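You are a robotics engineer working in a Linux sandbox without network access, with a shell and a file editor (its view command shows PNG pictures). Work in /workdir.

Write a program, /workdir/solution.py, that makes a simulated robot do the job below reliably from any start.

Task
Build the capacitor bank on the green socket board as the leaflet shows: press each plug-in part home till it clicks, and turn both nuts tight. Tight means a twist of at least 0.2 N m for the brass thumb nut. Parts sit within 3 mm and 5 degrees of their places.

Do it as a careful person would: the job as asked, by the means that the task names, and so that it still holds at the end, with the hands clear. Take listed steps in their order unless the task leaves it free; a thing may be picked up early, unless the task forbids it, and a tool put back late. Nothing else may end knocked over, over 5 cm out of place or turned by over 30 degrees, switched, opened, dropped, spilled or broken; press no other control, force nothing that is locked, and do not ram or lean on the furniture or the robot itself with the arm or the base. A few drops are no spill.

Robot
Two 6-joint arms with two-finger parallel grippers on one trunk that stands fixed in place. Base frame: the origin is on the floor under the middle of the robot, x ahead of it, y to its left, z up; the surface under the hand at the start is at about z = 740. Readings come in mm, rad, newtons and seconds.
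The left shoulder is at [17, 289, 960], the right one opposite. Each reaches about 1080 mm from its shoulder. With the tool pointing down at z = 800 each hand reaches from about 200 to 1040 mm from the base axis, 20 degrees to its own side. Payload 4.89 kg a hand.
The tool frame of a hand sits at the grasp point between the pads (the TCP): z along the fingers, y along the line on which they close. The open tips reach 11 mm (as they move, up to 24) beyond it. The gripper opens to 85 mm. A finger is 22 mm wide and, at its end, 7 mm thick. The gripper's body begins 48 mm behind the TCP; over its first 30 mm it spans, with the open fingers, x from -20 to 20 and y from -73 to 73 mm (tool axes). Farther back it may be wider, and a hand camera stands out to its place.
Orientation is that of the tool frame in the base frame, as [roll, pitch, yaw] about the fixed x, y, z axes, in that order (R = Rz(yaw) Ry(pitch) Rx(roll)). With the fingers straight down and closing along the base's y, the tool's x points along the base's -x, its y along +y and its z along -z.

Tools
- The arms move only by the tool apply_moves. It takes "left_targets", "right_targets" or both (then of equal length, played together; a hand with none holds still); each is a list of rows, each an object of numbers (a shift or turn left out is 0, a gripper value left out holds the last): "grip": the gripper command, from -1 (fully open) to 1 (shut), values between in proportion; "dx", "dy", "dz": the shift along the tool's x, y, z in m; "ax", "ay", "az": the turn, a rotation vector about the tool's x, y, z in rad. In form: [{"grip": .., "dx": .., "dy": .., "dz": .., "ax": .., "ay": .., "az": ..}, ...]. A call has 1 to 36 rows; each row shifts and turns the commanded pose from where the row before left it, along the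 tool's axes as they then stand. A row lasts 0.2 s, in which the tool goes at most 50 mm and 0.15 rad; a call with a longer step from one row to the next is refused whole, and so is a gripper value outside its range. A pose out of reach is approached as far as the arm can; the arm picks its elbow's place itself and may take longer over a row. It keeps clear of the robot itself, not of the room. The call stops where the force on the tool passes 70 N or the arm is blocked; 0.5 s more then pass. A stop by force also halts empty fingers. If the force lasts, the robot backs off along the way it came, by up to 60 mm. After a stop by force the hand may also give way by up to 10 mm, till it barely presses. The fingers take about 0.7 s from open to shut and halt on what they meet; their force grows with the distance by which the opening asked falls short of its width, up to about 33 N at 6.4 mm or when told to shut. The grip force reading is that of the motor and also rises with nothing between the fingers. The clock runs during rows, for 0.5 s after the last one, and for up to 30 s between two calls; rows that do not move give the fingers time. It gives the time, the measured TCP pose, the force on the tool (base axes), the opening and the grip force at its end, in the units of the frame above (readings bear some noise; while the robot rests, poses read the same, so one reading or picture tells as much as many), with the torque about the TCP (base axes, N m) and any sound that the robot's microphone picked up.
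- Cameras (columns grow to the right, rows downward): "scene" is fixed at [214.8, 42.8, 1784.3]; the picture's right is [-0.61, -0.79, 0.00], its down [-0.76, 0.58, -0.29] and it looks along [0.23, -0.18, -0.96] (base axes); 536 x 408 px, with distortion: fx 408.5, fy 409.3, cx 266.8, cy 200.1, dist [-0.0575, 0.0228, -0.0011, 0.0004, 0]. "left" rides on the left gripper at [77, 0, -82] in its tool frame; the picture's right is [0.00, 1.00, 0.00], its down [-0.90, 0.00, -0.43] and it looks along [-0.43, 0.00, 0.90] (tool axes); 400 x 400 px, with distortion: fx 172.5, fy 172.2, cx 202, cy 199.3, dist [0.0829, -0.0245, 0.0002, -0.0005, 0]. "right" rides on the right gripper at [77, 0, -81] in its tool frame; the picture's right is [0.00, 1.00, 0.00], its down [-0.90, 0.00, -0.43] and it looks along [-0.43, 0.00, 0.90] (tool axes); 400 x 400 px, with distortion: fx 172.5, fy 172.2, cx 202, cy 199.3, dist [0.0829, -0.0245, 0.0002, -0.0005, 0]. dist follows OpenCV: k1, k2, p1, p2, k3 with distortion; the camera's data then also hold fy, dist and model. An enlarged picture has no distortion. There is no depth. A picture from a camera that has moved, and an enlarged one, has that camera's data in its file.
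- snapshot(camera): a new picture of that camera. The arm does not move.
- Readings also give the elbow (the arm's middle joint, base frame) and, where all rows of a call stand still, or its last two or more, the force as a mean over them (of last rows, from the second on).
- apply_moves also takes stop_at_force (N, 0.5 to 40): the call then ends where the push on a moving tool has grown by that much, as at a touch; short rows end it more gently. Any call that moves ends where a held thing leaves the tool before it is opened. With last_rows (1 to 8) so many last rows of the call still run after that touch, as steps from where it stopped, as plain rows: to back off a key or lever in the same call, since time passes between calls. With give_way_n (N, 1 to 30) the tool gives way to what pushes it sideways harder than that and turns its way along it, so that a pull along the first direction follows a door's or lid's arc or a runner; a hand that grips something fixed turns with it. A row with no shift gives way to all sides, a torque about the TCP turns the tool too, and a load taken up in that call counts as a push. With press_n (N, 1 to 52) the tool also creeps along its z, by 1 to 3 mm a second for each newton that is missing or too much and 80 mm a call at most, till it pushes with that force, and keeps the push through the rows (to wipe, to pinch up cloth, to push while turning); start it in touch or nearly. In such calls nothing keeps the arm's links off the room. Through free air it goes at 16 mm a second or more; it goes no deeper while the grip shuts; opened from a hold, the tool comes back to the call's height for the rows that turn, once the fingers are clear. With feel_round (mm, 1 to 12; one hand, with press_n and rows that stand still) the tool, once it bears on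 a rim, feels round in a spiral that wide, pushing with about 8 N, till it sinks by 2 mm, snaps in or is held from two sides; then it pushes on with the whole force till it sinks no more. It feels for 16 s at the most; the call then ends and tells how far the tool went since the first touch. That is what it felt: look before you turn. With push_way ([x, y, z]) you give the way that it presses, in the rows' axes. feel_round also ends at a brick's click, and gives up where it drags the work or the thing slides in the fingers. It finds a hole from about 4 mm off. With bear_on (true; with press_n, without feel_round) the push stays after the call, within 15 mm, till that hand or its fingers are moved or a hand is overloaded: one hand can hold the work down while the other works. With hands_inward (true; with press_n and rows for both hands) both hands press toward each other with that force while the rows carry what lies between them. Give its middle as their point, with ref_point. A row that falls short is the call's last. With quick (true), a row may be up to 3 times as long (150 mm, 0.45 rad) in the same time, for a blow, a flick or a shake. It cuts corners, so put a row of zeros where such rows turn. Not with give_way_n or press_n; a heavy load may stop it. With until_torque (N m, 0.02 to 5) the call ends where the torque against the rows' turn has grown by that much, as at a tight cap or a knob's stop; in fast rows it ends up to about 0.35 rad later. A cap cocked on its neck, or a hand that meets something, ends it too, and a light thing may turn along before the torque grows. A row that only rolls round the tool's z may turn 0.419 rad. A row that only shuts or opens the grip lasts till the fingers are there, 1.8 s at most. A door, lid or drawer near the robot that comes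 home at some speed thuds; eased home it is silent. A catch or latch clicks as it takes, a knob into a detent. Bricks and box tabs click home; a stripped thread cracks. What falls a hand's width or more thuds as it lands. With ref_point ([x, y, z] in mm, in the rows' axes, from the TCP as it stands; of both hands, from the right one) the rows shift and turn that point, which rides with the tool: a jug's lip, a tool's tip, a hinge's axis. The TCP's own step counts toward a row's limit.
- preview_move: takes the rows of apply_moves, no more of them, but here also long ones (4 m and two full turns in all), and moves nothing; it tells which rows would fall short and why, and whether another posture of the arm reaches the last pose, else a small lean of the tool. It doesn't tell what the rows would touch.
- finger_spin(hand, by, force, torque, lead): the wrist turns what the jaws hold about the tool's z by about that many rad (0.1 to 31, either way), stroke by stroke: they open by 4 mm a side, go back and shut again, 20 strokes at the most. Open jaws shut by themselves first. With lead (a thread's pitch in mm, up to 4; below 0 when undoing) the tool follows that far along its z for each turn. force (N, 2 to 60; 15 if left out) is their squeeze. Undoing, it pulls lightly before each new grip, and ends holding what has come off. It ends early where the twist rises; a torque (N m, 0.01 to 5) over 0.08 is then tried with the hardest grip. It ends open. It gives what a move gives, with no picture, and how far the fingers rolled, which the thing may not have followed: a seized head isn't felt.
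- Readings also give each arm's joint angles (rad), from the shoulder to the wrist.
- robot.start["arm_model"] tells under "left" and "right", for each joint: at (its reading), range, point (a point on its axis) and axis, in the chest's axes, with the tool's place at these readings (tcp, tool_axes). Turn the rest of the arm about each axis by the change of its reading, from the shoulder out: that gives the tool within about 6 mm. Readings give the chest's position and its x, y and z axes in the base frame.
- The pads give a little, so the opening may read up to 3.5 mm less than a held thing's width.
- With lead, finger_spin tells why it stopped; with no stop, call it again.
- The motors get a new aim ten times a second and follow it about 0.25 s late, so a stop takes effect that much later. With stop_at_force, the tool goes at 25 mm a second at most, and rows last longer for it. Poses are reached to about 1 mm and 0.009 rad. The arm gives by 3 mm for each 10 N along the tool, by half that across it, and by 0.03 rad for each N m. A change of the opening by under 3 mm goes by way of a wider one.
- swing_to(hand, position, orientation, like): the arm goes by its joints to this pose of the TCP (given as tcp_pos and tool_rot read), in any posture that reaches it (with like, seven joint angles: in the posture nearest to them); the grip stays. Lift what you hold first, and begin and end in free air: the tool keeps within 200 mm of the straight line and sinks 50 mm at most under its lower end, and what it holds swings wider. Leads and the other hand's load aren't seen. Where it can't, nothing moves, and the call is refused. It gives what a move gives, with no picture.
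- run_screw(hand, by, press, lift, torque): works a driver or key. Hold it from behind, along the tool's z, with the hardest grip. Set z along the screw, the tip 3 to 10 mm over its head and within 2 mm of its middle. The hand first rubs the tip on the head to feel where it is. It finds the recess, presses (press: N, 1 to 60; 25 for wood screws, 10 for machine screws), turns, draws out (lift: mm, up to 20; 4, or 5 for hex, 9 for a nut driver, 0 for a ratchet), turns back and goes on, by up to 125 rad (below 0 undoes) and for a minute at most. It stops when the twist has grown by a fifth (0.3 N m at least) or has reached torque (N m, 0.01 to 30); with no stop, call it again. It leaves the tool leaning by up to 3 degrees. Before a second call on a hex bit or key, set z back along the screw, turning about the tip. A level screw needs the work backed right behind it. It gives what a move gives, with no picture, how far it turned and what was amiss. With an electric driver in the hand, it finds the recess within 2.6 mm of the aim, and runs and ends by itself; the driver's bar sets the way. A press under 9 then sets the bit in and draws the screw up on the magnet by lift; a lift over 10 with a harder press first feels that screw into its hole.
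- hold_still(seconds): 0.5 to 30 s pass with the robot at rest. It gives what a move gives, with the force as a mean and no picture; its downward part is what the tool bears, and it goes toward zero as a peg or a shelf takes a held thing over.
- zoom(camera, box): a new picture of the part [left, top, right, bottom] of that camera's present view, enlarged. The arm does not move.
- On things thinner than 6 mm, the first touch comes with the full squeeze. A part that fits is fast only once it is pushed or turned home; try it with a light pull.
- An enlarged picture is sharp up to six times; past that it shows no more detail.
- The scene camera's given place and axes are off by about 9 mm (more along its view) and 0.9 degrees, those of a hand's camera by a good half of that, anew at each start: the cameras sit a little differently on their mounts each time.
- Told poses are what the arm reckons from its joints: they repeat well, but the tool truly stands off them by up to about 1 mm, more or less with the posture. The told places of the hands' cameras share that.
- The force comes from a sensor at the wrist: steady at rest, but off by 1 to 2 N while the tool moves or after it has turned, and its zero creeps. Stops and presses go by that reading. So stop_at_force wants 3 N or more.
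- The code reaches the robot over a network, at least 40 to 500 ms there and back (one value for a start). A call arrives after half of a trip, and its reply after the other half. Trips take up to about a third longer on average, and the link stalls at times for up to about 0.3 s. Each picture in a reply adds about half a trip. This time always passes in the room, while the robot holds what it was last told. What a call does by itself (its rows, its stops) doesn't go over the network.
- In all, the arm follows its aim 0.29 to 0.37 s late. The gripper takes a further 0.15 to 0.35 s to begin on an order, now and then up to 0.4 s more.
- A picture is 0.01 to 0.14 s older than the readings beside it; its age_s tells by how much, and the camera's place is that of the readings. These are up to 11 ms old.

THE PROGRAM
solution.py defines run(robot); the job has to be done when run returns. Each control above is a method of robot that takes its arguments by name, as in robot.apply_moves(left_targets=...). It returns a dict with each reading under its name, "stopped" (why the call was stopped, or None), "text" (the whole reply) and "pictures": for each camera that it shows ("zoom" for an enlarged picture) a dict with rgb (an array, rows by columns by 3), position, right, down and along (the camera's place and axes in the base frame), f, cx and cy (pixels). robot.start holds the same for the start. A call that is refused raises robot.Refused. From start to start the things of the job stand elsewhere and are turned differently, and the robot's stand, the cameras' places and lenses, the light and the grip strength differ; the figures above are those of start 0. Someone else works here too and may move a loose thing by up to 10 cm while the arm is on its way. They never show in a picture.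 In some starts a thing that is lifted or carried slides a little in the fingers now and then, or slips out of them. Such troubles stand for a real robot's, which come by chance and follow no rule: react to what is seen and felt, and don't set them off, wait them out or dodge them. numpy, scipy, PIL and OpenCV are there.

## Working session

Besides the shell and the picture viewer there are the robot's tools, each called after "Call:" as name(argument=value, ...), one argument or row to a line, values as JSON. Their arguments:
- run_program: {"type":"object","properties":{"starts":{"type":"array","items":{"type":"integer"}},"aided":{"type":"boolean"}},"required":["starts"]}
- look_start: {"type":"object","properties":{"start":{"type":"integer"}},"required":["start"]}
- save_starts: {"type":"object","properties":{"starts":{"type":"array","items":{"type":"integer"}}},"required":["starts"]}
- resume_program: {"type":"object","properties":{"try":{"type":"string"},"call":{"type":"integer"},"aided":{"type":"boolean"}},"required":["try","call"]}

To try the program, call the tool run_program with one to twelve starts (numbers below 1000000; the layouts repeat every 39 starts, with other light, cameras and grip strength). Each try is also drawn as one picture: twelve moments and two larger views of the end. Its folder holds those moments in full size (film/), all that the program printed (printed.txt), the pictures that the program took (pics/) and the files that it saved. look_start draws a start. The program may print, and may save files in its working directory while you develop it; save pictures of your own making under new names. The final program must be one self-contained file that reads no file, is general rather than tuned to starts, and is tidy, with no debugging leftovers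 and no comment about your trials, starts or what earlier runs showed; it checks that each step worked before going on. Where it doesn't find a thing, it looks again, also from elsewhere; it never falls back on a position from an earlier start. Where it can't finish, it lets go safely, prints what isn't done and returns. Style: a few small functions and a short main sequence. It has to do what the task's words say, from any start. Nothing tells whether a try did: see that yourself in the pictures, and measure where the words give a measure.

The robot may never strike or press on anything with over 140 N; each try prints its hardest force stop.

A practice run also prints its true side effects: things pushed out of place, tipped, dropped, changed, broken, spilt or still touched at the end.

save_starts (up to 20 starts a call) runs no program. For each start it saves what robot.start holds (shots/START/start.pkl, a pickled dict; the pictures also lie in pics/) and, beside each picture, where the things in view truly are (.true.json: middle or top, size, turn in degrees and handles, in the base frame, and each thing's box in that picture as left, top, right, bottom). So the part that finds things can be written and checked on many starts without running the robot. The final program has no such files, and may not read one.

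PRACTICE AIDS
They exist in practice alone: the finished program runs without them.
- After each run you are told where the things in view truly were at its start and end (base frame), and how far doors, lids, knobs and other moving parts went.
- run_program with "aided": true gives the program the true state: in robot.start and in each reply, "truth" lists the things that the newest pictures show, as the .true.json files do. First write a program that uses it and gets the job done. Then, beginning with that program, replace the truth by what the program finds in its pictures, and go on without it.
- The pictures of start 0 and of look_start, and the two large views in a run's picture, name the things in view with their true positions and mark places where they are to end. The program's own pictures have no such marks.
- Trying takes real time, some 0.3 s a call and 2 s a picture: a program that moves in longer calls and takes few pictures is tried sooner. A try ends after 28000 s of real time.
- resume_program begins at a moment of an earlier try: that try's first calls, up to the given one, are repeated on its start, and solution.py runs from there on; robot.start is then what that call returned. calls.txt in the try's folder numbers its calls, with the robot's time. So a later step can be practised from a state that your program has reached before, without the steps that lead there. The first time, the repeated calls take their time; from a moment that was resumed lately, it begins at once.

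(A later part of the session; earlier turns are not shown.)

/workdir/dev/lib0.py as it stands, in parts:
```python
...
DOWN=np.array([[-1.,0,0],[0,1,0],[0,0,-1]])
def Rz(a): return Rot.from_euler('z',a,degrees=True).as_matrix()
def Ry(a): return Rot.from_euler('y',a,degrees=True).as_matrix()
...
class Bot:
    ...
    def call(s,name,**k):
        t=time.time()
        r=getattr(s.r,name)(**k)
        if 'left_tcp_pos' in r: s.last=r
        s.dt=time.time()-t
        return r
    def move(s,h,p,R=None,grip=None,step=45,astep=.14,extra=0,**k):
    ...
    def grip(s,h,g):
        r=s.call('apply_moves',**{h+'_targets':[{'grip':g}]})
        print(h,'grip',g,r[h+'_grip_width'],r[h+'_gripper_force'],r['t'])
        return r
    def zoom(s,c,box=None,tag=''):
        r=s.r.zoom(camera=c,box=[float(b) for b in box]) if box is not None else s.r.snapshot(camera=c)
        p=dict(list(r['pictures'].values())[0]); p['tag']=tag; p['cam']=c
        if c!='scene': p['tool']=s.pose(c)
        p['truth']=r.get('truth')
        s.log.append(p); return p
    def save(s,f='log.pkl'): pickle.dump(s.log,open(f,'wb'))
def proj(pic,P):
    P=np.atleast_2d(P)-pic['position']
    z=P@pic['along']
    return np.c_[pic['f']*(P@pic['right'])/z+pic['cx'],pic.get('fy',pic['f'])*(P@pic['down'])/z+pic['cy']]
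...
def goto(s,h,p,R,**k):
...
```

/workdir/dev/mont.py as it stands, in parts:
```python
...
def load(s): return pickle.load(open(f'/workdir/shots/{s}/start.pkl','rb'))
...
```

View /workdir/view/a.png

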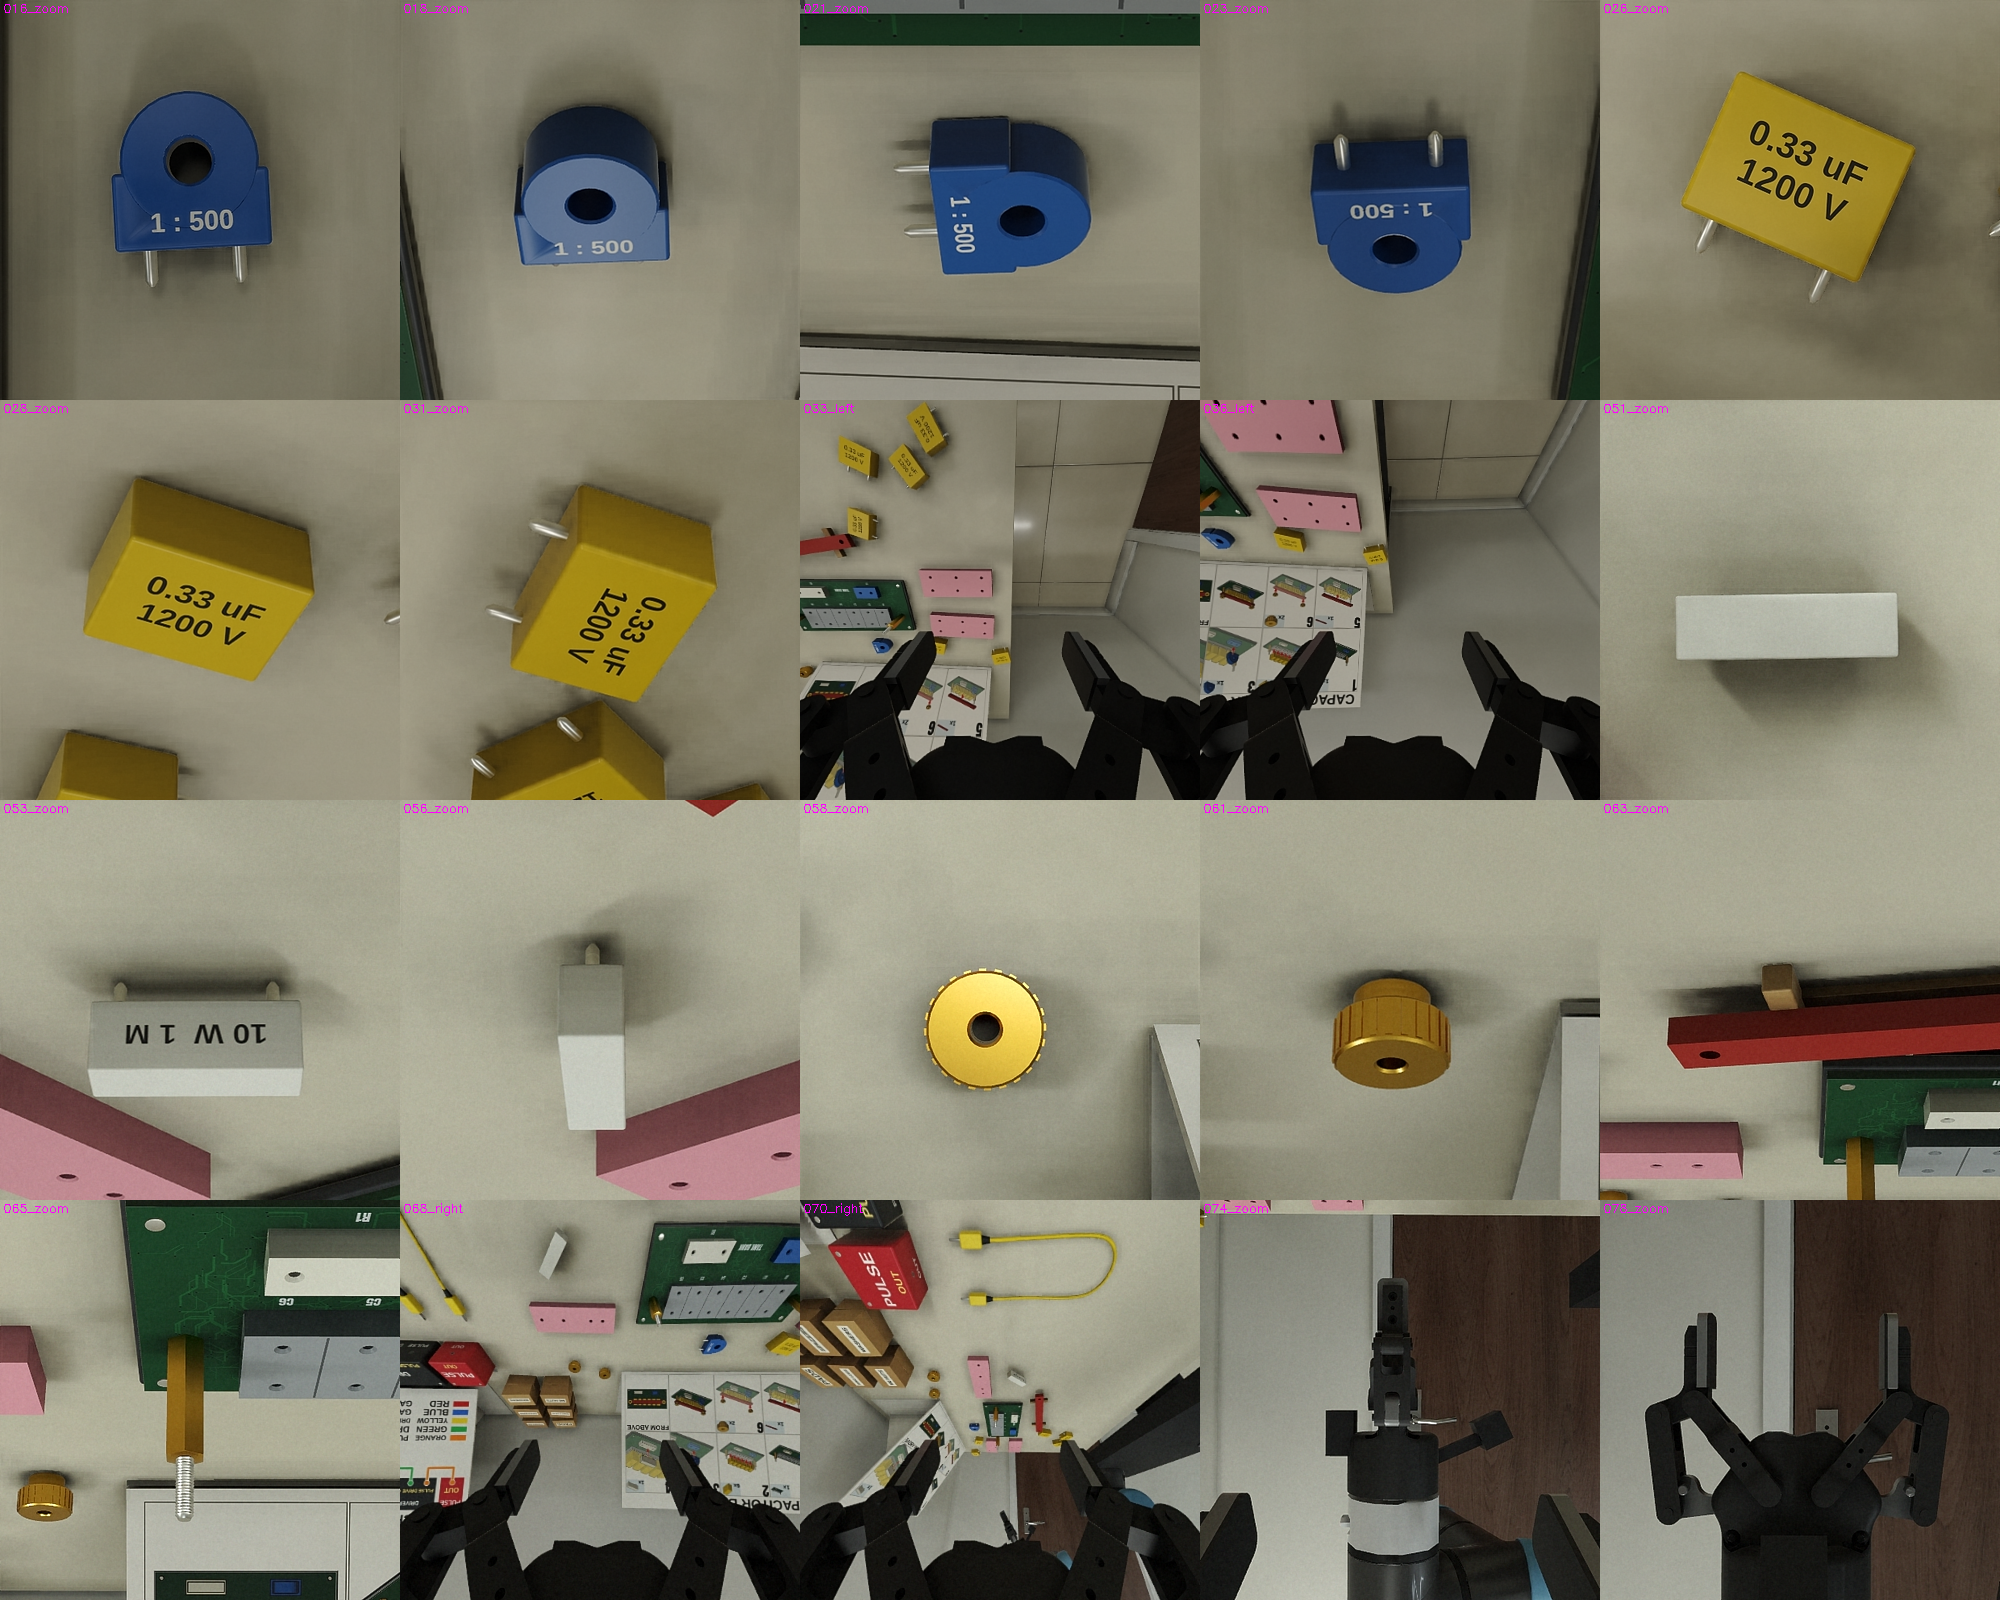

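View /workdir/view/b.png

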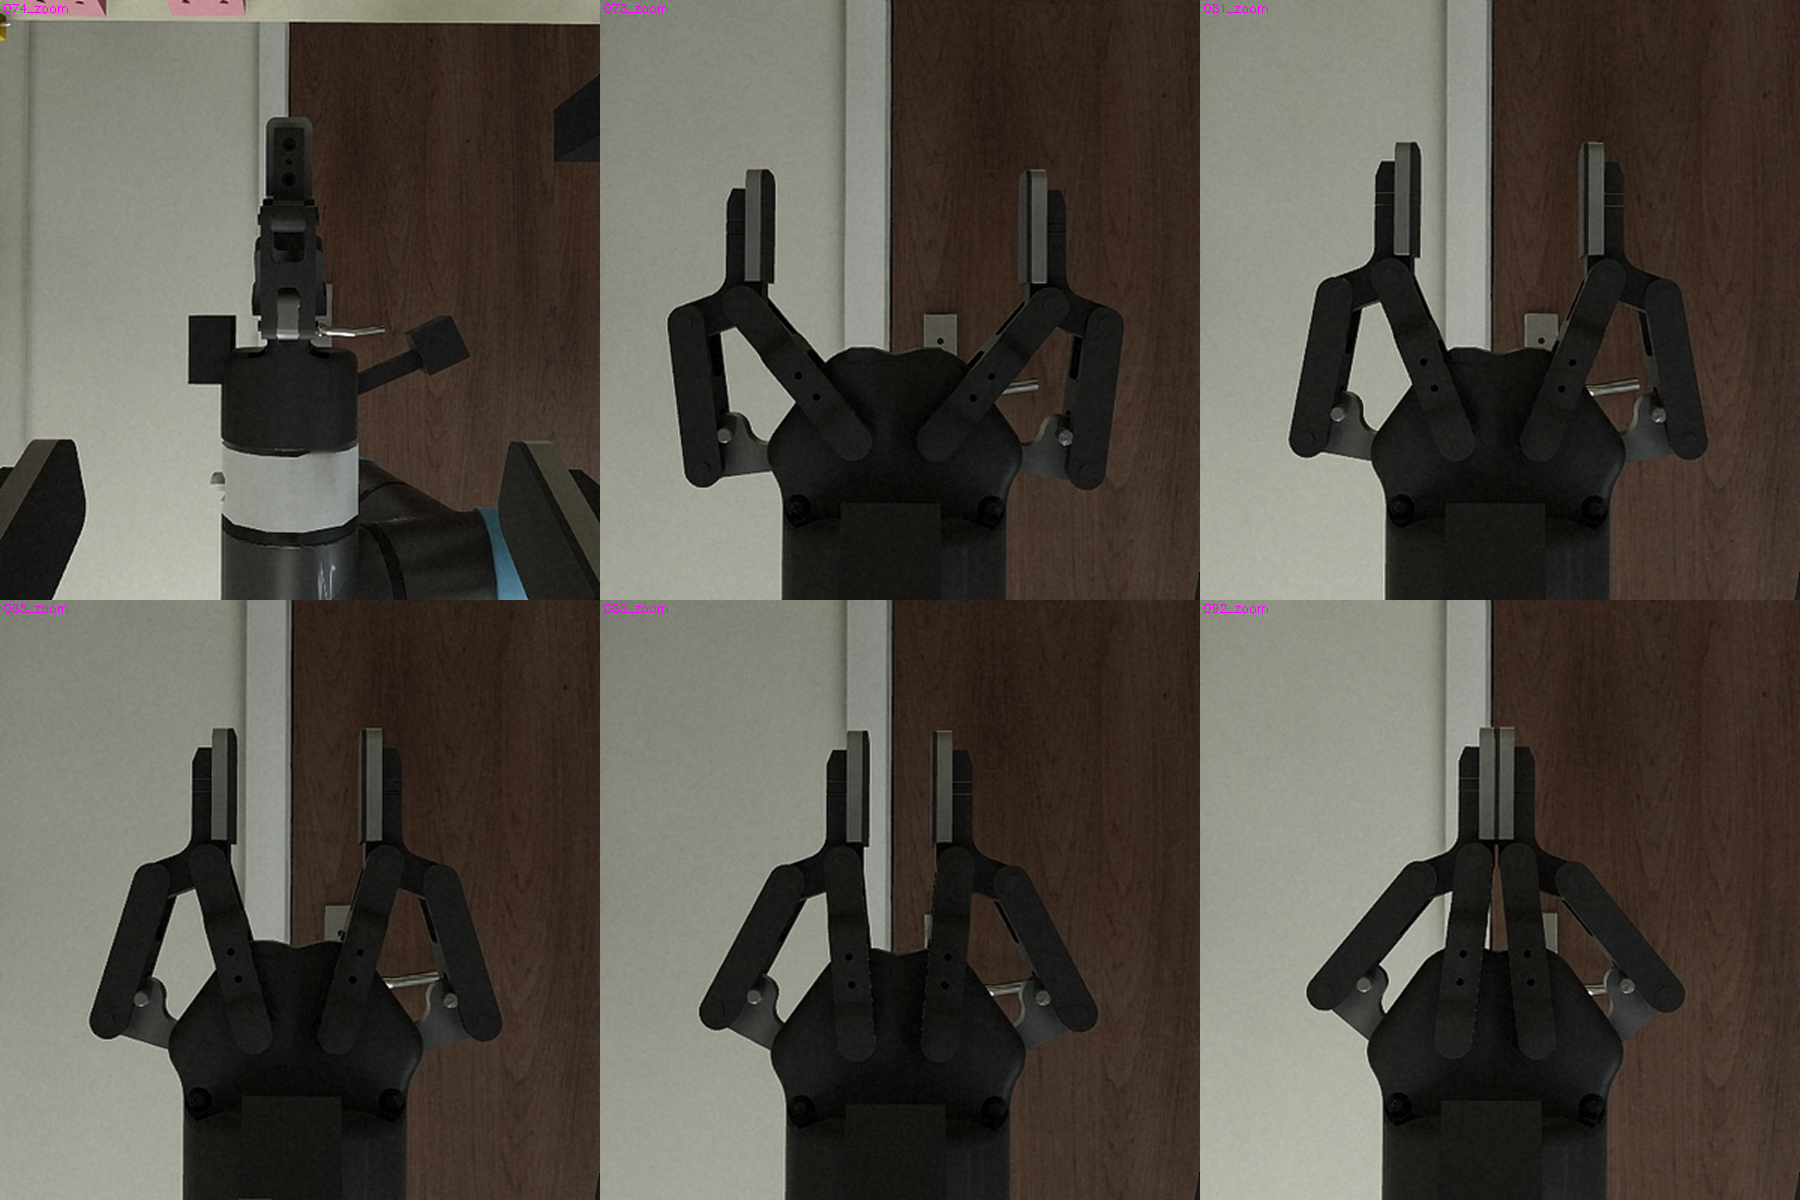

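```bash
cd /workdir; cat > dev/ba.py <<'E'
import sys; sys.path.insert(0,'/workdir/dev')
from lib0 import *
from scipy.optimize import least_squares
from scipy import ndimage as ndi
L=pickle.load(open('runs/006_start1/log.pkl','rb'))
def blobs(p,rpx):
    g=p['rgb'].max(axis=2).astype(np.float32)
    k=int(rpx*4)|1
    bg=cv2.morphologyEx(cv2.GaussianBlur(g,(0,0),.7),cv2.MORPH_CLOSE,cv2.getStructuringElement(cv2.MORPH_ELLIPSE,(k,k)))
    d=1-g/np.maximum(bg,30)
    lab,n=ndi.label(d>.5)
    out=[]
    for i,sl in enumerate(ndi.find_objects(lab)):
        m=lab==i+1
        if 0.3<m.sum()/(np.pi*rpx**2)<3:
            w=np.clip(d-.35,0,None)*ndi.binary_dilation(m); out.append(ndi.center_of_mass(w)[::-1])
    return np.array(out)
H0=np.array([[x,-20+y,758] for y in np.arange(-2.5,3)*28 for x in (606,634)]+[[562,-20+y,758] for y in (35,55,-32,-68)],float)
def cam(p,c):
    t,R=p['tool']; q=dict(p)
    dR=R@Rot.from_rotvec(c[3:]).as_matrix()@R.T
    for k in('right','down','along'): q[k]=dR@p[k]
    q['position']=p['position']+R@c[:3]; return q
def back(p,uv,z):
    uv=np.atleast_2d(uv)
    d=np.outer((uv[:,0]-p['cx'])/p['f'],p['right'])+np.outer((uv[:,1]-p['cy'])/p['f'],p['down'])+p['along']
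    return p['position']+d*((z-p['position'][2])/d[:,2])[:,None]
if __name__=='__main__':
  B=[p for p in L if p['tag']=='board']
  for p in B:
    t,R=p['tool']
    print(p['cam'],R.T@(p['position']-t),R.T@p['along'],p['f'],p['cx'],p['cy'])
    p['b']=blobs(p,1.7*p['f']/290)
  P=back(B[0],B[0]['b'],758); print(P[(abs(P[:,0]-600)<60)&(abs(P[:,1]+20)<90)])
  obs=[]
  for i,p in enumerate(B):
    uv=proj(p,H0); b=p['b']
    best=max((((np.linalg.norm((uv+s)[:,None]-b[None],axis=2).min(1)<5).sum(),tuple(s)) for s in b-uv[5] if np.linalg.norm(s)<18))
    D=np.linalg.norm((uv+best[1])[:,None]-b[None],axis=2)
    idx=np.where(D.min(1)<7)[0]; obs.append((idx,b[D.argmin(1)[idx]])); print(best)
  def res(x):
    H=x[12:].reshape(-1,3)
    return np.concatenate([(proj(cam(p,x[:6] if p['cam']=='left' else x[6:12]),H[o[0]])-o[1]).ravel() for p,o in zip(B,obs)])
  r=least_squares(res,np.r_[np.zeros(12),H0.ravel()],x_scale='jac')
  print(r.x[:3],np.degrees(r.x[3:6]),r.x[6:9],np.degrees(r.x[9:12])); print(r.x[12:].reshape(-1,3)); print(np.std(r.fun))
  k=0
  for o in obs:
    e=r.fun[k:k+2*len(o[0])].reshape(-1,2);k+=2*len(o[0]); print(len(e),e.mean(0),e.std(0))
  np.save('dev/cal1.npy',r.x[:12])
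E
python3 dev/ba.py
```

```text
left [ 76.29  -0.47 -80.89] [-0.43 -0.    0.9 ] 406.7 199.8 199.9
left [ 77.17  -1.96 -81.83] [-0.43 -0.    0.9 ] 406.7 199.8 199.9
left [ 78.47  -0.34 -81.41] [-0.43 -0.    0.9 ] 406.7 199.8 199.9
left [ 78.07   1.49 -81.4 ] [-0.43  0.    0.9 ] 406.7 199.8 199.9
left [ 75.43  -0.08 -82.14] [-0.43 -0.    0.9 ] 406.7 199.8 199.9
right [ 77.39  -0.71 -81.33] [-0.43 -0.    0.9 ] 406.7 199.8 199.9
right [ 78.47   0.31 -81.34] [-0.43 -0.    0.9 ] 406.7 199.8 199.9
right [ 76.89  -0.73 -81.96] [-0.43  0.    0.9 ] 406.7 199.8 199.9
right [ 76.57  -0.7  -81.63] [-0.43  0.    0.9 ] 406.7 199.8 199.9
right [ 77.18   0.38 -81.41] [-0.43 -0.    0.9 ] 406.7 199.8 199.9
[[ 543.23   27.8   758.  ]
 [ 542.52  -40.9   758.  ]
 [ 542.64  -13.73  758.  ]
 [ 543.95  -74.06  758.  ]
 [ 548.8    24.93  758.  ]
 [ 548.97   30.71  758.  ]
 [ 549.81  -74.15  758.  ]
 [ 561.09 -103.2   758.  ]
 [ 560.88  -22.59  758.  ]
 [ 560.87  -12.22  758.  ]
 [ 561.23   18.96  758.  ]
 [ 560.98  -94.19  758.  ]
 [ 561.12  -57.8   758.  ]
 [ 561.29   39.38  758.  ]
 [ 562.39  -48.99  758.  ]
 [ 572.09  -98.85  758.  ]
 [ 573.29   16.54  758.  ]
 [ 595.2   -36.75  758.  ]
 [ 595.47  -10.77  758.  ]
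 [ 595.55   17.82  758.  ]
 [ 595.69   44.67  758.  ]
 [ 595.2   -91.71  758.  ]
 [ 595.43  -64.44  758.  ]
 [ 596.11   27.7   758.  ]
 [ 605.3   -94.42  758.  ]
 [ 605.5   -66.34  758.  ]
 [ 605.87   18.87  758.  ]
 [ 606.1    47.42  758.  ]
 [ 605.77  -37.76  758.  ]
 [ 605.81   -9.68  758.  ]
 [ 611.99   61.6   758.  ]
 [ 618.47 -108.57  758.  ]
 [ 627.82   62.28  758.  ]
 [ 634.12  -38.16  758.  ]
 [ 634.34   18.81  758.  ]
 [ 634.45   47.42  758.  ]
 [ 633.94  -94.61  758.  ]
 [ 634.02  -66.57  758.  ]
 [ 634.25   -9.49  758.  ]
 [ 644.05  -86.64  758.  ]
 [ 644.35  -18.08  758.  ]
 [ 644.38  -10.13  758.  ]
 [ 644.45    5.81  758.  ]
 [ 644.64   48.12  758.  ]
 [ 657.58   69.26  758.  ]]
(np.int64(14), (np.float64(-5.850544669829674), np.float64(0.19992618851543398)))
(np.int64(14), (np.float64(-5.27924089134649), np.float64(2.486052620891172)))
(np.int64(14), (np.float64(-3.4359300862018074), np.float64(-2.897123150891616)))
(np.int64(14), (np.float64(1.9451874925622121), np.float64(-2.8708294635051175)))
(np.int64(14), (np.float64(-1.2763782709652958), np.float64(5.126261221871744)))
(np.int64(14), (np.float64(-3.547301861184309), np.float64(8.9299251983837)))
(np.int64(14), (np.float64(-3.039297538533617), np.float64(10.855513302644965)))
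(np.int64(14), (np.float64(-3.5260933859110537), np.float64(12.192391699247338)))
(np.int64(14), (np.float64(-1.4743949588993246), np.float64(11.670555270238339)))
(np.int64(14), (np.float64(-1.334721187175262), np.float64(10.118616179684324)))
[ 402.21   27.06 -848.11] [ 1.29 -0.   -0.45] [ 433.41    4.24 -873.3 ] [ 0.37  0.65 -0.82]
[[   628.36   -320.87    781.28]
 [   746.81   -319.11    782.57]
 [   627.36   -202.37    779.98]
 [   745.75   -201.11    781.  ]
 [   626.11    -83.63    779.86]
 [   744.34    -82.37    780.7 ]
 [   624.67     34.74    779.68]
 [   743.35     36.45    779.42]
 [   623.28    153.54    778.42]
 [   741.91    154.91    778.67]
 [   621.99    272.05    778.1 ]
 [   740.54    273.49    778.74]
 [ -1932.27  24332.   -58231.34]
 [166864.6  667793.65 319066.84]
 [   440.83   -170.31    778.62]
 [   442.45   -322.46    780.95]]
0.5638965076771809
14 [0.53 0.41] [0.16 0.19]
14 [-0.26 -0.19] [0.18 0.15]
14 [0.95 0.93] [0.14 0.15]
14 [-0.37 -0.5 ] [0.29 0.19]
14 [-0.86 -0.65] [0.13 0.22]
14 [-0.13  0.37] [0.18 0.13]
14 [-0.34 -0.36] [0.16 0.1 ]
14 [-0.02  0.79] [0.18 0.15]
14 [ 0.72 -0.52] [0.1  0.12]
14 [-0.23 -0.3 ] [0.12 0.09]
```

```bash
cd /workdir; cat > dev/ba2.py <<'E'
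import sys; sys.path.insert(0,'/workdir/dev')
from ba import *
for s in (0,1,2,3):
  d=pickle.load(open(f'shots/{s}/start.pkl','rb'))
  for h in('left','right'):
    p=d['pictures'][h]; t=np.array(d[h+'_tcp_pos']); R=Rot.from_euler('xyz',d[h+'_tool_rot']).as_matrix()
    print(R.T@(p['position']-t),np.round(R.T@p['along'],4)*100,R.T@p['right']*100,p['f'],p['cx'],p['cy'],p['fy'],p['dist']*100)
a=np.radians(25.4)
MR=np.array([[0,1,0],[-np.cos(a),0,-np.sin(a)],[-np.sin(a),0,np.cos(a)]]).T; MT=np.array([77,0,-81.6])
for p in L:
    Rc=np.c_[p['right'],p['down'],p['along']]; R=Rc@MR.T; t=p['position']-R@MT
    if p['tag']=='board': print(t,p['tool'][0],np.degrees(Rot.from_matrix(R@p['tool'][1].T).as_rotvec()))
    p['tool']=(t,R)
B=[p for p in L if p['tag']=='board']
H0=np.array([[x,-20+y,758] for y in np.arange(-2.5,3)*28 for x in (606,634)]+[[562,-20+y,758] for y in (42,62,-34,-70)],float)
obs=[]
for i,p in enumerate(B):
    uv=proj(p,H0); b=blobs(p,1.7*p['f']/290)
    best=max((((np.linalg.norm((uv+s)[:,None]-b[None],axis=2).min(1)<5).sum(),tuple(s)) for s in b-uv[5] if np.linalg.norm(s)<18))
    D=np.linalg.norm((uv+best[1])[:,None]-b[None],axis=2)
    idx=np.where(D.min(1)<5)[0]; obs.append((idx,b[D.argmin(1)[idx]]))
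def res(x):
    H=x[12:].reshape(-1,3)
    return np.concatenate([(proj(cam(p,x[:6] if p['cam']=='left' else x[6:12]),H[o[0]])-o[1]).ravel() for p,o in zip(B,obs)]+[[(np.linalg.norm(H[10]-H[0])-140)*10]])
r=least_squares(res,np.r_[np.zeros(12),H0.ravel()],x_scale='jac')
print(r.x[:3],np.degrees(r.x[3:6]),r.x[6:9],np.degrees(r.x[9:12])); print(r.x[12:].reshape(-1,3)); print(np.std(r.fun))
k=0
for o in obs:
    e=r.fun[k:k+2*len(o[0])].reshape(-1,2);k+=2*len(o[0]); print(len(e),e.mean(0),e.std(0))
np.save('dev/cal1.npy',r.x[:12])
pickle.dump([cam(p,r.x[:6] if p['cam']=='left' else r.x[6:12]) for p in L],open('dev/L1.pkl','wb'))
E
python3 dev/ba2.py
```

```text
[ 78.24  -1.19 -81.66] [-42.88   0.03  90.34] [ -0.04 100.    -0.05] 172.5 202.0 199.3 172.2 [ 8.29 -2.45  0.02 -0.05  0.  ]
[ 77.26   0.48 -81.44] [-42.96   0.06  90.3 ] [  0.06 100.    -0.04] 172.5 202.0 199.3 172.2 [ 8.29 -2.45  0.02 -0.05  0.  ]
[ 76.53  -1.57 -81.65] [-42.98  -0.23  90.29] [ -0.09 100.     0.21] 172.5 202.0 199.3 172.2 [ 8.29 -2.45  0.02 -0.05  0.  ]
[ 77.5   -0.01 -81.4 ] [-43.05  -0.21  90.26] [ -0.22 100.     0.13] 172.5 202.0 199.3 172.2 [ 8.29 -2.45  0.02 -0.05  0.  ]
[ 74.9   -0.75 -81.6 ] [-43.16  -0.11  90.21] [ -0.14 100.     0.04] 172.5 202.0 199.3 172.2 [ 8.29 -2.45  0.02 -0.05  0.  ]
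[ 77.3   -0.43 -81.4 ] [-43.17   0.04  90.2 ] [ -0.08 100.    -0.08] 172.5 202.0 199.3 172.2 [ 8.29 -2.45  0.02 -0.05  0.  ]
[ 74.7    0.33 -81.8 ] [-43.     0.01  90.28] [  0.02 100.    -0.01] 172.5 202.0 199.3 172.2 [ 8.29 -2.45  0.02 -0.05  0.  ]
[ 77.3   -0.86 -81.1 ] [-43.07   0.01  90.25] [  0.09 100.     0.03] 172.5 202.0 199.3 172.2 [ 8.29 -2.45  0.02 -0.05  0.  ]
[633.2  -21.94 940.93] [632.9 -21.1 941.9] [-0.18  0.02 -0.07]
[552.67 -20.96 937.48] [552.7 -18.8 937.1] [-0.07 -0.09 -0.07]
[597.82 -37.11 943.65] [597.4 -35.5 943.6] [-0.04 -0.11 -0.15]
[568.14 -15.89 941.12] [567.5 -14.3 940.8] [-0.03  0.09 -0.18]
[597.56  -6.46 943.75] [597.5  -4.5 943.3] [-0.18 -0.03 -0.18]
[633.38 -20.23 940.59] [633.6 -19.4 940.6] [-0.01 -0.13 -0.17]
[551.74 -20.18 938.33] [552.8 -20.5 938.2] [-0.05 -0.29  0.05]
[596.82  -5.2  943.6 ] [597.3  -4.7 943.1] [-0.13 -0.1   0.03]
[566.7  -25.45 941.31] [567.4 -26.  941.4] [-0.12  0.08 -0.26]
[596.94 -35.48 943.7 ] [597.3 -35.4 943.8] [ 0.03 -0.06  0.05]
[-1.02  1.49 -1.04] [ 1.23  0.17 -2.53] [ 7.04  0.4  -5.81] [ 1.06  0.63 -2.57]
[[609.02 -91.35 762.96]
 [637.05 -90.13 763.01]
 [607.89 -63.49 762.3 ]
 [635.88 -62.26 762.55]
 [606.66 -35.44 762.2 ]
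 [634.62 -34.21 762.38]
 [605.39  -7.47 762.05]
 [633.46  -6.13 761.98]
 [604.13  20.62 761.64]
 [632.2   21.88 761.67]
 [602.87  48.53 761.72]
 [630.96  49.95 761.53]
 [560.09  18.62 761.52]
 [559.13  38.69 761.37]
 [563.52 -57.39 761.95]
 [565.11 -93.35 762.55]]
0.917490950516788
16 [ 0.75 -0.31] [0.21 0.12]
16 [ 0.97 -0.27] [0.19 0.19]
16 [0.37 0.95] [0.14 0.25]
16 [-1.45  0.94] [0.18 0.15]
16 [-0.64 -1.32] [0.12 0.24]
16 [-0.9   0.14] [0.1  0.11]
16 [-1.07  0.47] [0.29 0.11]
16 [0.59 1.17] [0.19 0.13]
16 [ 1.66 -0.66] [0.11 0.13]
16 [-0.26 -1.12] [0.19 0.14]
```

```bash
cd /workdir; cat > dev/e3.py <<'E'
a_=np.radians(25.4)
MR=np.array([[0,1,0],[-np.cos(a_),0,-np.sin(a_)],[-np.sin(a_),0,np.cos(a_)]]).T; MT=np.array([77,0,-81.6])
def show(b,h,tag):
    r=b.r.snapshot(camera=h); p=r['pictures'][h]
    Rc=np.c_[p['right'],p['down'],p['along']]; R=Rc@MR.T; t=p['position']-R@MT
    print(tag,'tcp',b.last[h+'_tcp_pos'],b.last[h+'_tool_rot'],'cam',t,np.degrees(Rot.from_matrix(R@DOWN.T).as_rotvec()),[k for k in r],r.get('t'))
def run(robot):
    b=Bot(robot)
    b.goto('right',[500,-300,1000],DOWN)
    b.goto('left',[500,100,900],DOWN); show(b,'left','a')
    for i in range(2):
        b.call('hold_still',seconds=1); show(b,'left','hold')
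    for i in range(3):
        b.call('apply_moves',left_targets=[{'dx':0.}]); show(b,'left','zero')
    for i in range(5):
        b.call('apply_moves',left_targets=[{'dy':0.0005}]); show(b,'left','dy.5')
    for i in range(4):
        b.call('apply_moves',left_targets=[{'dx':0.02*(-1)**i}]); show(b,'left','dx20')
    for i in range(3):
        b.call('apply_moves',left_targets=[{'dx':0.02},{'dx':-0.02},{'dx':0.},{'dx':0.}]); show(b,'left','dx+-')
    for h,o in (('left','right'),('right','left')):
        b.goto(o,[450,350 if o=='left' else -350,1000],DOWN)
        for p,yaw,t in (([520,-20,900],0,0),([520,-100,880],0,0),([470,60,900],0,0),([600,-10,860],70,0),([600,-40,860],-70,0),([560,-20,980],0,0)):
            b.goto(h,p,Rz(yaw)@DOWN@Ry(t)); b.call('hold_still',seconds=.5)
            q=b.last; pic=robot.snapshot(camera=h)['pictures'][h]
            uv=proj(pic,[[x,y,762] for x in (555,640) for y in (-100,60)])
            lo,hi=uv.min(0),uv.max(0); c=(lo+hi)/2; s=(hi-lo).max()/2+8
            b.zoom(h,[c[0]-s,c[1]-s,c[0]+s,c[1]+s],'board')
    b.save()
    b.goto('right',[450,-250,950],Rz(90)@DOWN@Ry(-45),)
    b.grip('right',-.35)
    d=np.array([np.cos(np.radians(-23)),np.sin(np.radians(-23)),0])
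    R=Rz(157)@DOWN
    c=np.array([354,87,750.])+d*11   # H=1
    b.grip('left',-.35)
    b.goto('left',c+[0,0,80],R); b.zoom('left',tag='pre')
    b.goto('left',c+[0,0,15],R); b.zoom('left',tag='pre')
    print(b.grip('left',1)['text'])
    b.goto('left',c+[0,0,100],R); b.zoom('left',[110,160,290,340],tag='held')
    RA=Rz(-90)@DOWN@Ry(-45); RB=Rz(90)@DOWN@Ry(-45)
    pA=np.array([430,0,880.])
    b.goto('left',pA,RA); b.zoom('left',[110,160,290,340],tag='held')
    cap0=pA+RA[:,2]*15+RA[:,0]*1
    pB=cap0-RB[:,2]*(16+22.3)
    b.goto('right',pB-RB[:,2]*40,RB); b.zoom('right',tag='hand'); b.zoom('scene',[180,150,360,290])
    r=b.move('right',pB,RB,step=10,stop_at_force=6); print(r['text']); b.zoom('right',tag='hand')
    print(b.grip('right',1)['text']); b.zoom('left',tag='hand'); b.zoom('scene',[180,150,360,290])
    print(b.grip('left',-.35)['text'])
    b.move('left',pA-RA[:,2]*60,RA); b.zoom('left',tag='hand'); b.zoom('right',[110,160,290,340],tag='held')
    b.goto('left',[450,300,950],DOWN)
    b.goto('right',[620,50,762+12+38.3],Rz(90)@DOWN); b.zoom('right',tag='hover'); b.zoom('right',[110,110,290,290],tag='hover')
    b.save()
E
cat dev/lib0.py dev/e3.py > solution.py
```

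```text
(no output)
```

Call:
run_program(
  starts=[1],
)

```text
start 1: the program ran to its end; ended at 129 s after 115 calls; force stops 0; side effects: bank capacitor2 is still touched; picture: runs/007_start1/film.png
truly, at the start (base frame, mm): red clamp bar middle [483.0, -78.0, 755.0], turned -81.0 degrees; yellow tank capacitor middle [363.0, 156.0, 750.0], turned 124.0 degrees; yellow tank capacitor middle [440.0, 64.0, 750.0], turned -93.0 degrees; yellow tank capacitor middle [354.0, 87.0, 750.0], turned -23.0 degrees; yellow tank capacitor middle [317.0, 199.0, 750.0], turned -72.0 degrees; yellow tank capacitor middle [732.0, 295.0, 750.0], turned -46.0 degrees; yellow tank capacitor middle [707.0, 142.0, 750.0], turned 165.0 degrees; blue current sensor middle [704.0, 13.0, 748.0], turned -177.0 degrees; white bleeder resistor middle [566.0, -261.0, 753.0], turned 141.0 degrees; brass thumb nut middle [782.0, -192.0, 749.0], turned -73.0 degrees; brass thumb nut middle [762.0, -260.0, 749.0], turned 77.0 degrees; antistatic pad middle [545.0, 208.0, 747.0], turned -90.0 degrees; antistatic pad middle [648.0, 210.0, 747.0], turned -94.0 degrees; socket board middle [600.0, -20.0, 778.0], turned -90.0 degrees; bar rest middle [483.0, -78.0, 745.0], turned -81.0 degrees; antistatic pad middle [652.0, -246.0, 747.0], turned -90.0 degrees
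truly, at the end (base frame, mm): red clamp bar middle [483.0, -78.0, 755.0], turned -81.0 degrees; yellow tank capacitor middle [363.0, 156.0, 750.0], turned 124.0 degrees; yellow tank capacitor middle [440.0, 64.0, 750.0], turned -93.0 degrees; yellow tank capacitor middle [621.0, 49.0, 786.0], turned -90.0 degrees; yellow tank capacitor middle [317.0, 199.0, 750.0], turned -72.0 degrees; yellow tank capacitor middle [732.0, 295.0, 750.0], turned -46.0 degrees; yellow tank capacitor middle [707.0, 142.0, 750.0], turned 165.0 degrees; blue current sensor middle [704.0, 13.0, 748.0], turned -177.0 degrees; white bleeder resistor middle [566.0, -261.0, 753.0], turned 141.0 degrees; brass thumb nut middle [782.0, -192.0, 749.0], turned -73.0 degrees; brass thumb nut middle [762.0, -260.0, 749.0], turned 77.0 degrees; socket board middle [600.0, -20.0, 778.0], turned -90.0 degrees; antistatic pad middle [648.0, 210.0, 747.0], turned -94.0 degrees; antistatic pad middle [545.0, 208.0, 747.0], turned -90.0 degrees; bar rest middle [483.0, -78.0, 745.0], turned -81.0 degrees; leaflet middle [863.0, 55.0, 873.0], turned -93.0 degrees
]
right_grip_width: 57.2
right_gripper_force: 0.0
right_joint angles: [0.197, 0.22, 0.0, 2.342, 2.756, 0.799, -1.295]
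right_elbow: [150.0, -394.9, 1374.9]
right joints allow a turn about the tool's z of: [4.363, -1.745]
chest position: [0.1, -0.0, 960.0]
chest axes: [[1.0, 0.0, 0.0], [0.0, 1.0, 0.0], [0.0, 0.0, 1.0]]
right grip 1 42.0 38.8 118.3
t: 118.3
left_tcp_pos: [430.2, -0.2, 880.4]
left_tool_rot: [3.131, 0.784, 1.566]
left_force: [-3.1, 1.2, 3.0]
left_mean force: [-3.13, 0.54, 3.07]
left_moment: [0.01, -0.63, 0.55]
left_grip_width: 42.0
left_gripper_force: 38.7
left_joint angles: [0.288, 0.318, 0.0, 2.302, 2.904, 0.829, -1.173]
left_elbow: [185.0, 375.1, 1364.0]
right_tcp_pos: [430.2, -37.2, 895.7]
right_tool_rot: [3.138, 0.791, -1.573]
right_force: [-1.0, -0.9, 0.1]
right_mean force: [-1.22, -0.34, 0.38]
right_moment: [0.28, 0.13, -0.1]
right_grip_width: 42.0
right_gripper_force: 38.8
right_joint angles: [0.197, 0.218, 0.0, 2.344, 2.754, 0.798, -1.297]
right_elbow: [149.1, -395.2, 1375.0]
right joints allow a turn about the tool's z of: [4.363, -1.745]
chest position: [0.1, -0.0, 960.0]
chest axes: [[1.0, 0.0, 0.0], [0.0, 1.0, 0.0], [0.0, 0.0, 1.0]]
left grip -0.35 57.6 0.0 120.5
t: 120.5
left_tcp_pos: [430.0, -0.3, 880.3]
left_tool_rot: [-3.14, 0.784, 1.574]
left_force: [-4.3, 0.4, 3.7]
left_mean force: [-4.13, 0.37, 3.36]
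left_moment: [0.26, -0.51, 0.37]
left_grip_width: 57.6
left_gripper_force: 0.0
left_joint angles: [0.288, 0.318, 0.0, 2.299, 2.892, 0.827, -1.173]
left_elbow: [185.1, 375.9, 1363.8]
right_tcp_pos: [430.4, -37.1, 895.5]
right_tool_rot: [-3.142, 0.79, -1.569]
right_force: [-0.3, 0.1, 0.0]
right_mean force: [-0.44, 0.0, -0.09]
right_moment: [-0.03, -0.01, -0.03]
right_grip_width: 42.0
right_gripper_force: 38.6
right_joint angles: [0.197, 0.218, 0.0, 2.346, 2.758, 0.799, -1.295]
right_elbow: [149.1, -395.2, 1375.0]
left joints allow a turn about the tool's z of: [1.745, -4.189]
chest position: [0.1, -0.0, 960.0]
chest axes: [[1.0, 0.0, 0.0], [0.0, 1.0, 0.0], [0.0, 0.0, 1.0]]
left move [430.    42.43 922.43] err [-0.4   0.07  0.07] [-0.02 -0.06 -0.12] F [-4.3, 0.0, 3.2] w 57.6 None t 121.8 1.02 [] []
left goto [450. 300. 950.] err [ 0.  -0.2 -0.2] [0.03 0.11 0.32] F [-0.5, -0.7, 0.4] q [-0.04 -0.14  2.21  2.08  1.57 -0.04] [-0.   -0.    0.    0.    0.   -0.01] None t 125.8
right goto [620.   50.  812.3] err [0.5 0.  1. ] [0.06 0.03 0.13] F [0.4, 1.8, 0.2] q [ 0.51  0.76  1.4   2.15  1.57 -1.06] [-0.  0. -0. -0.  0.  0.] None t 127.8
```

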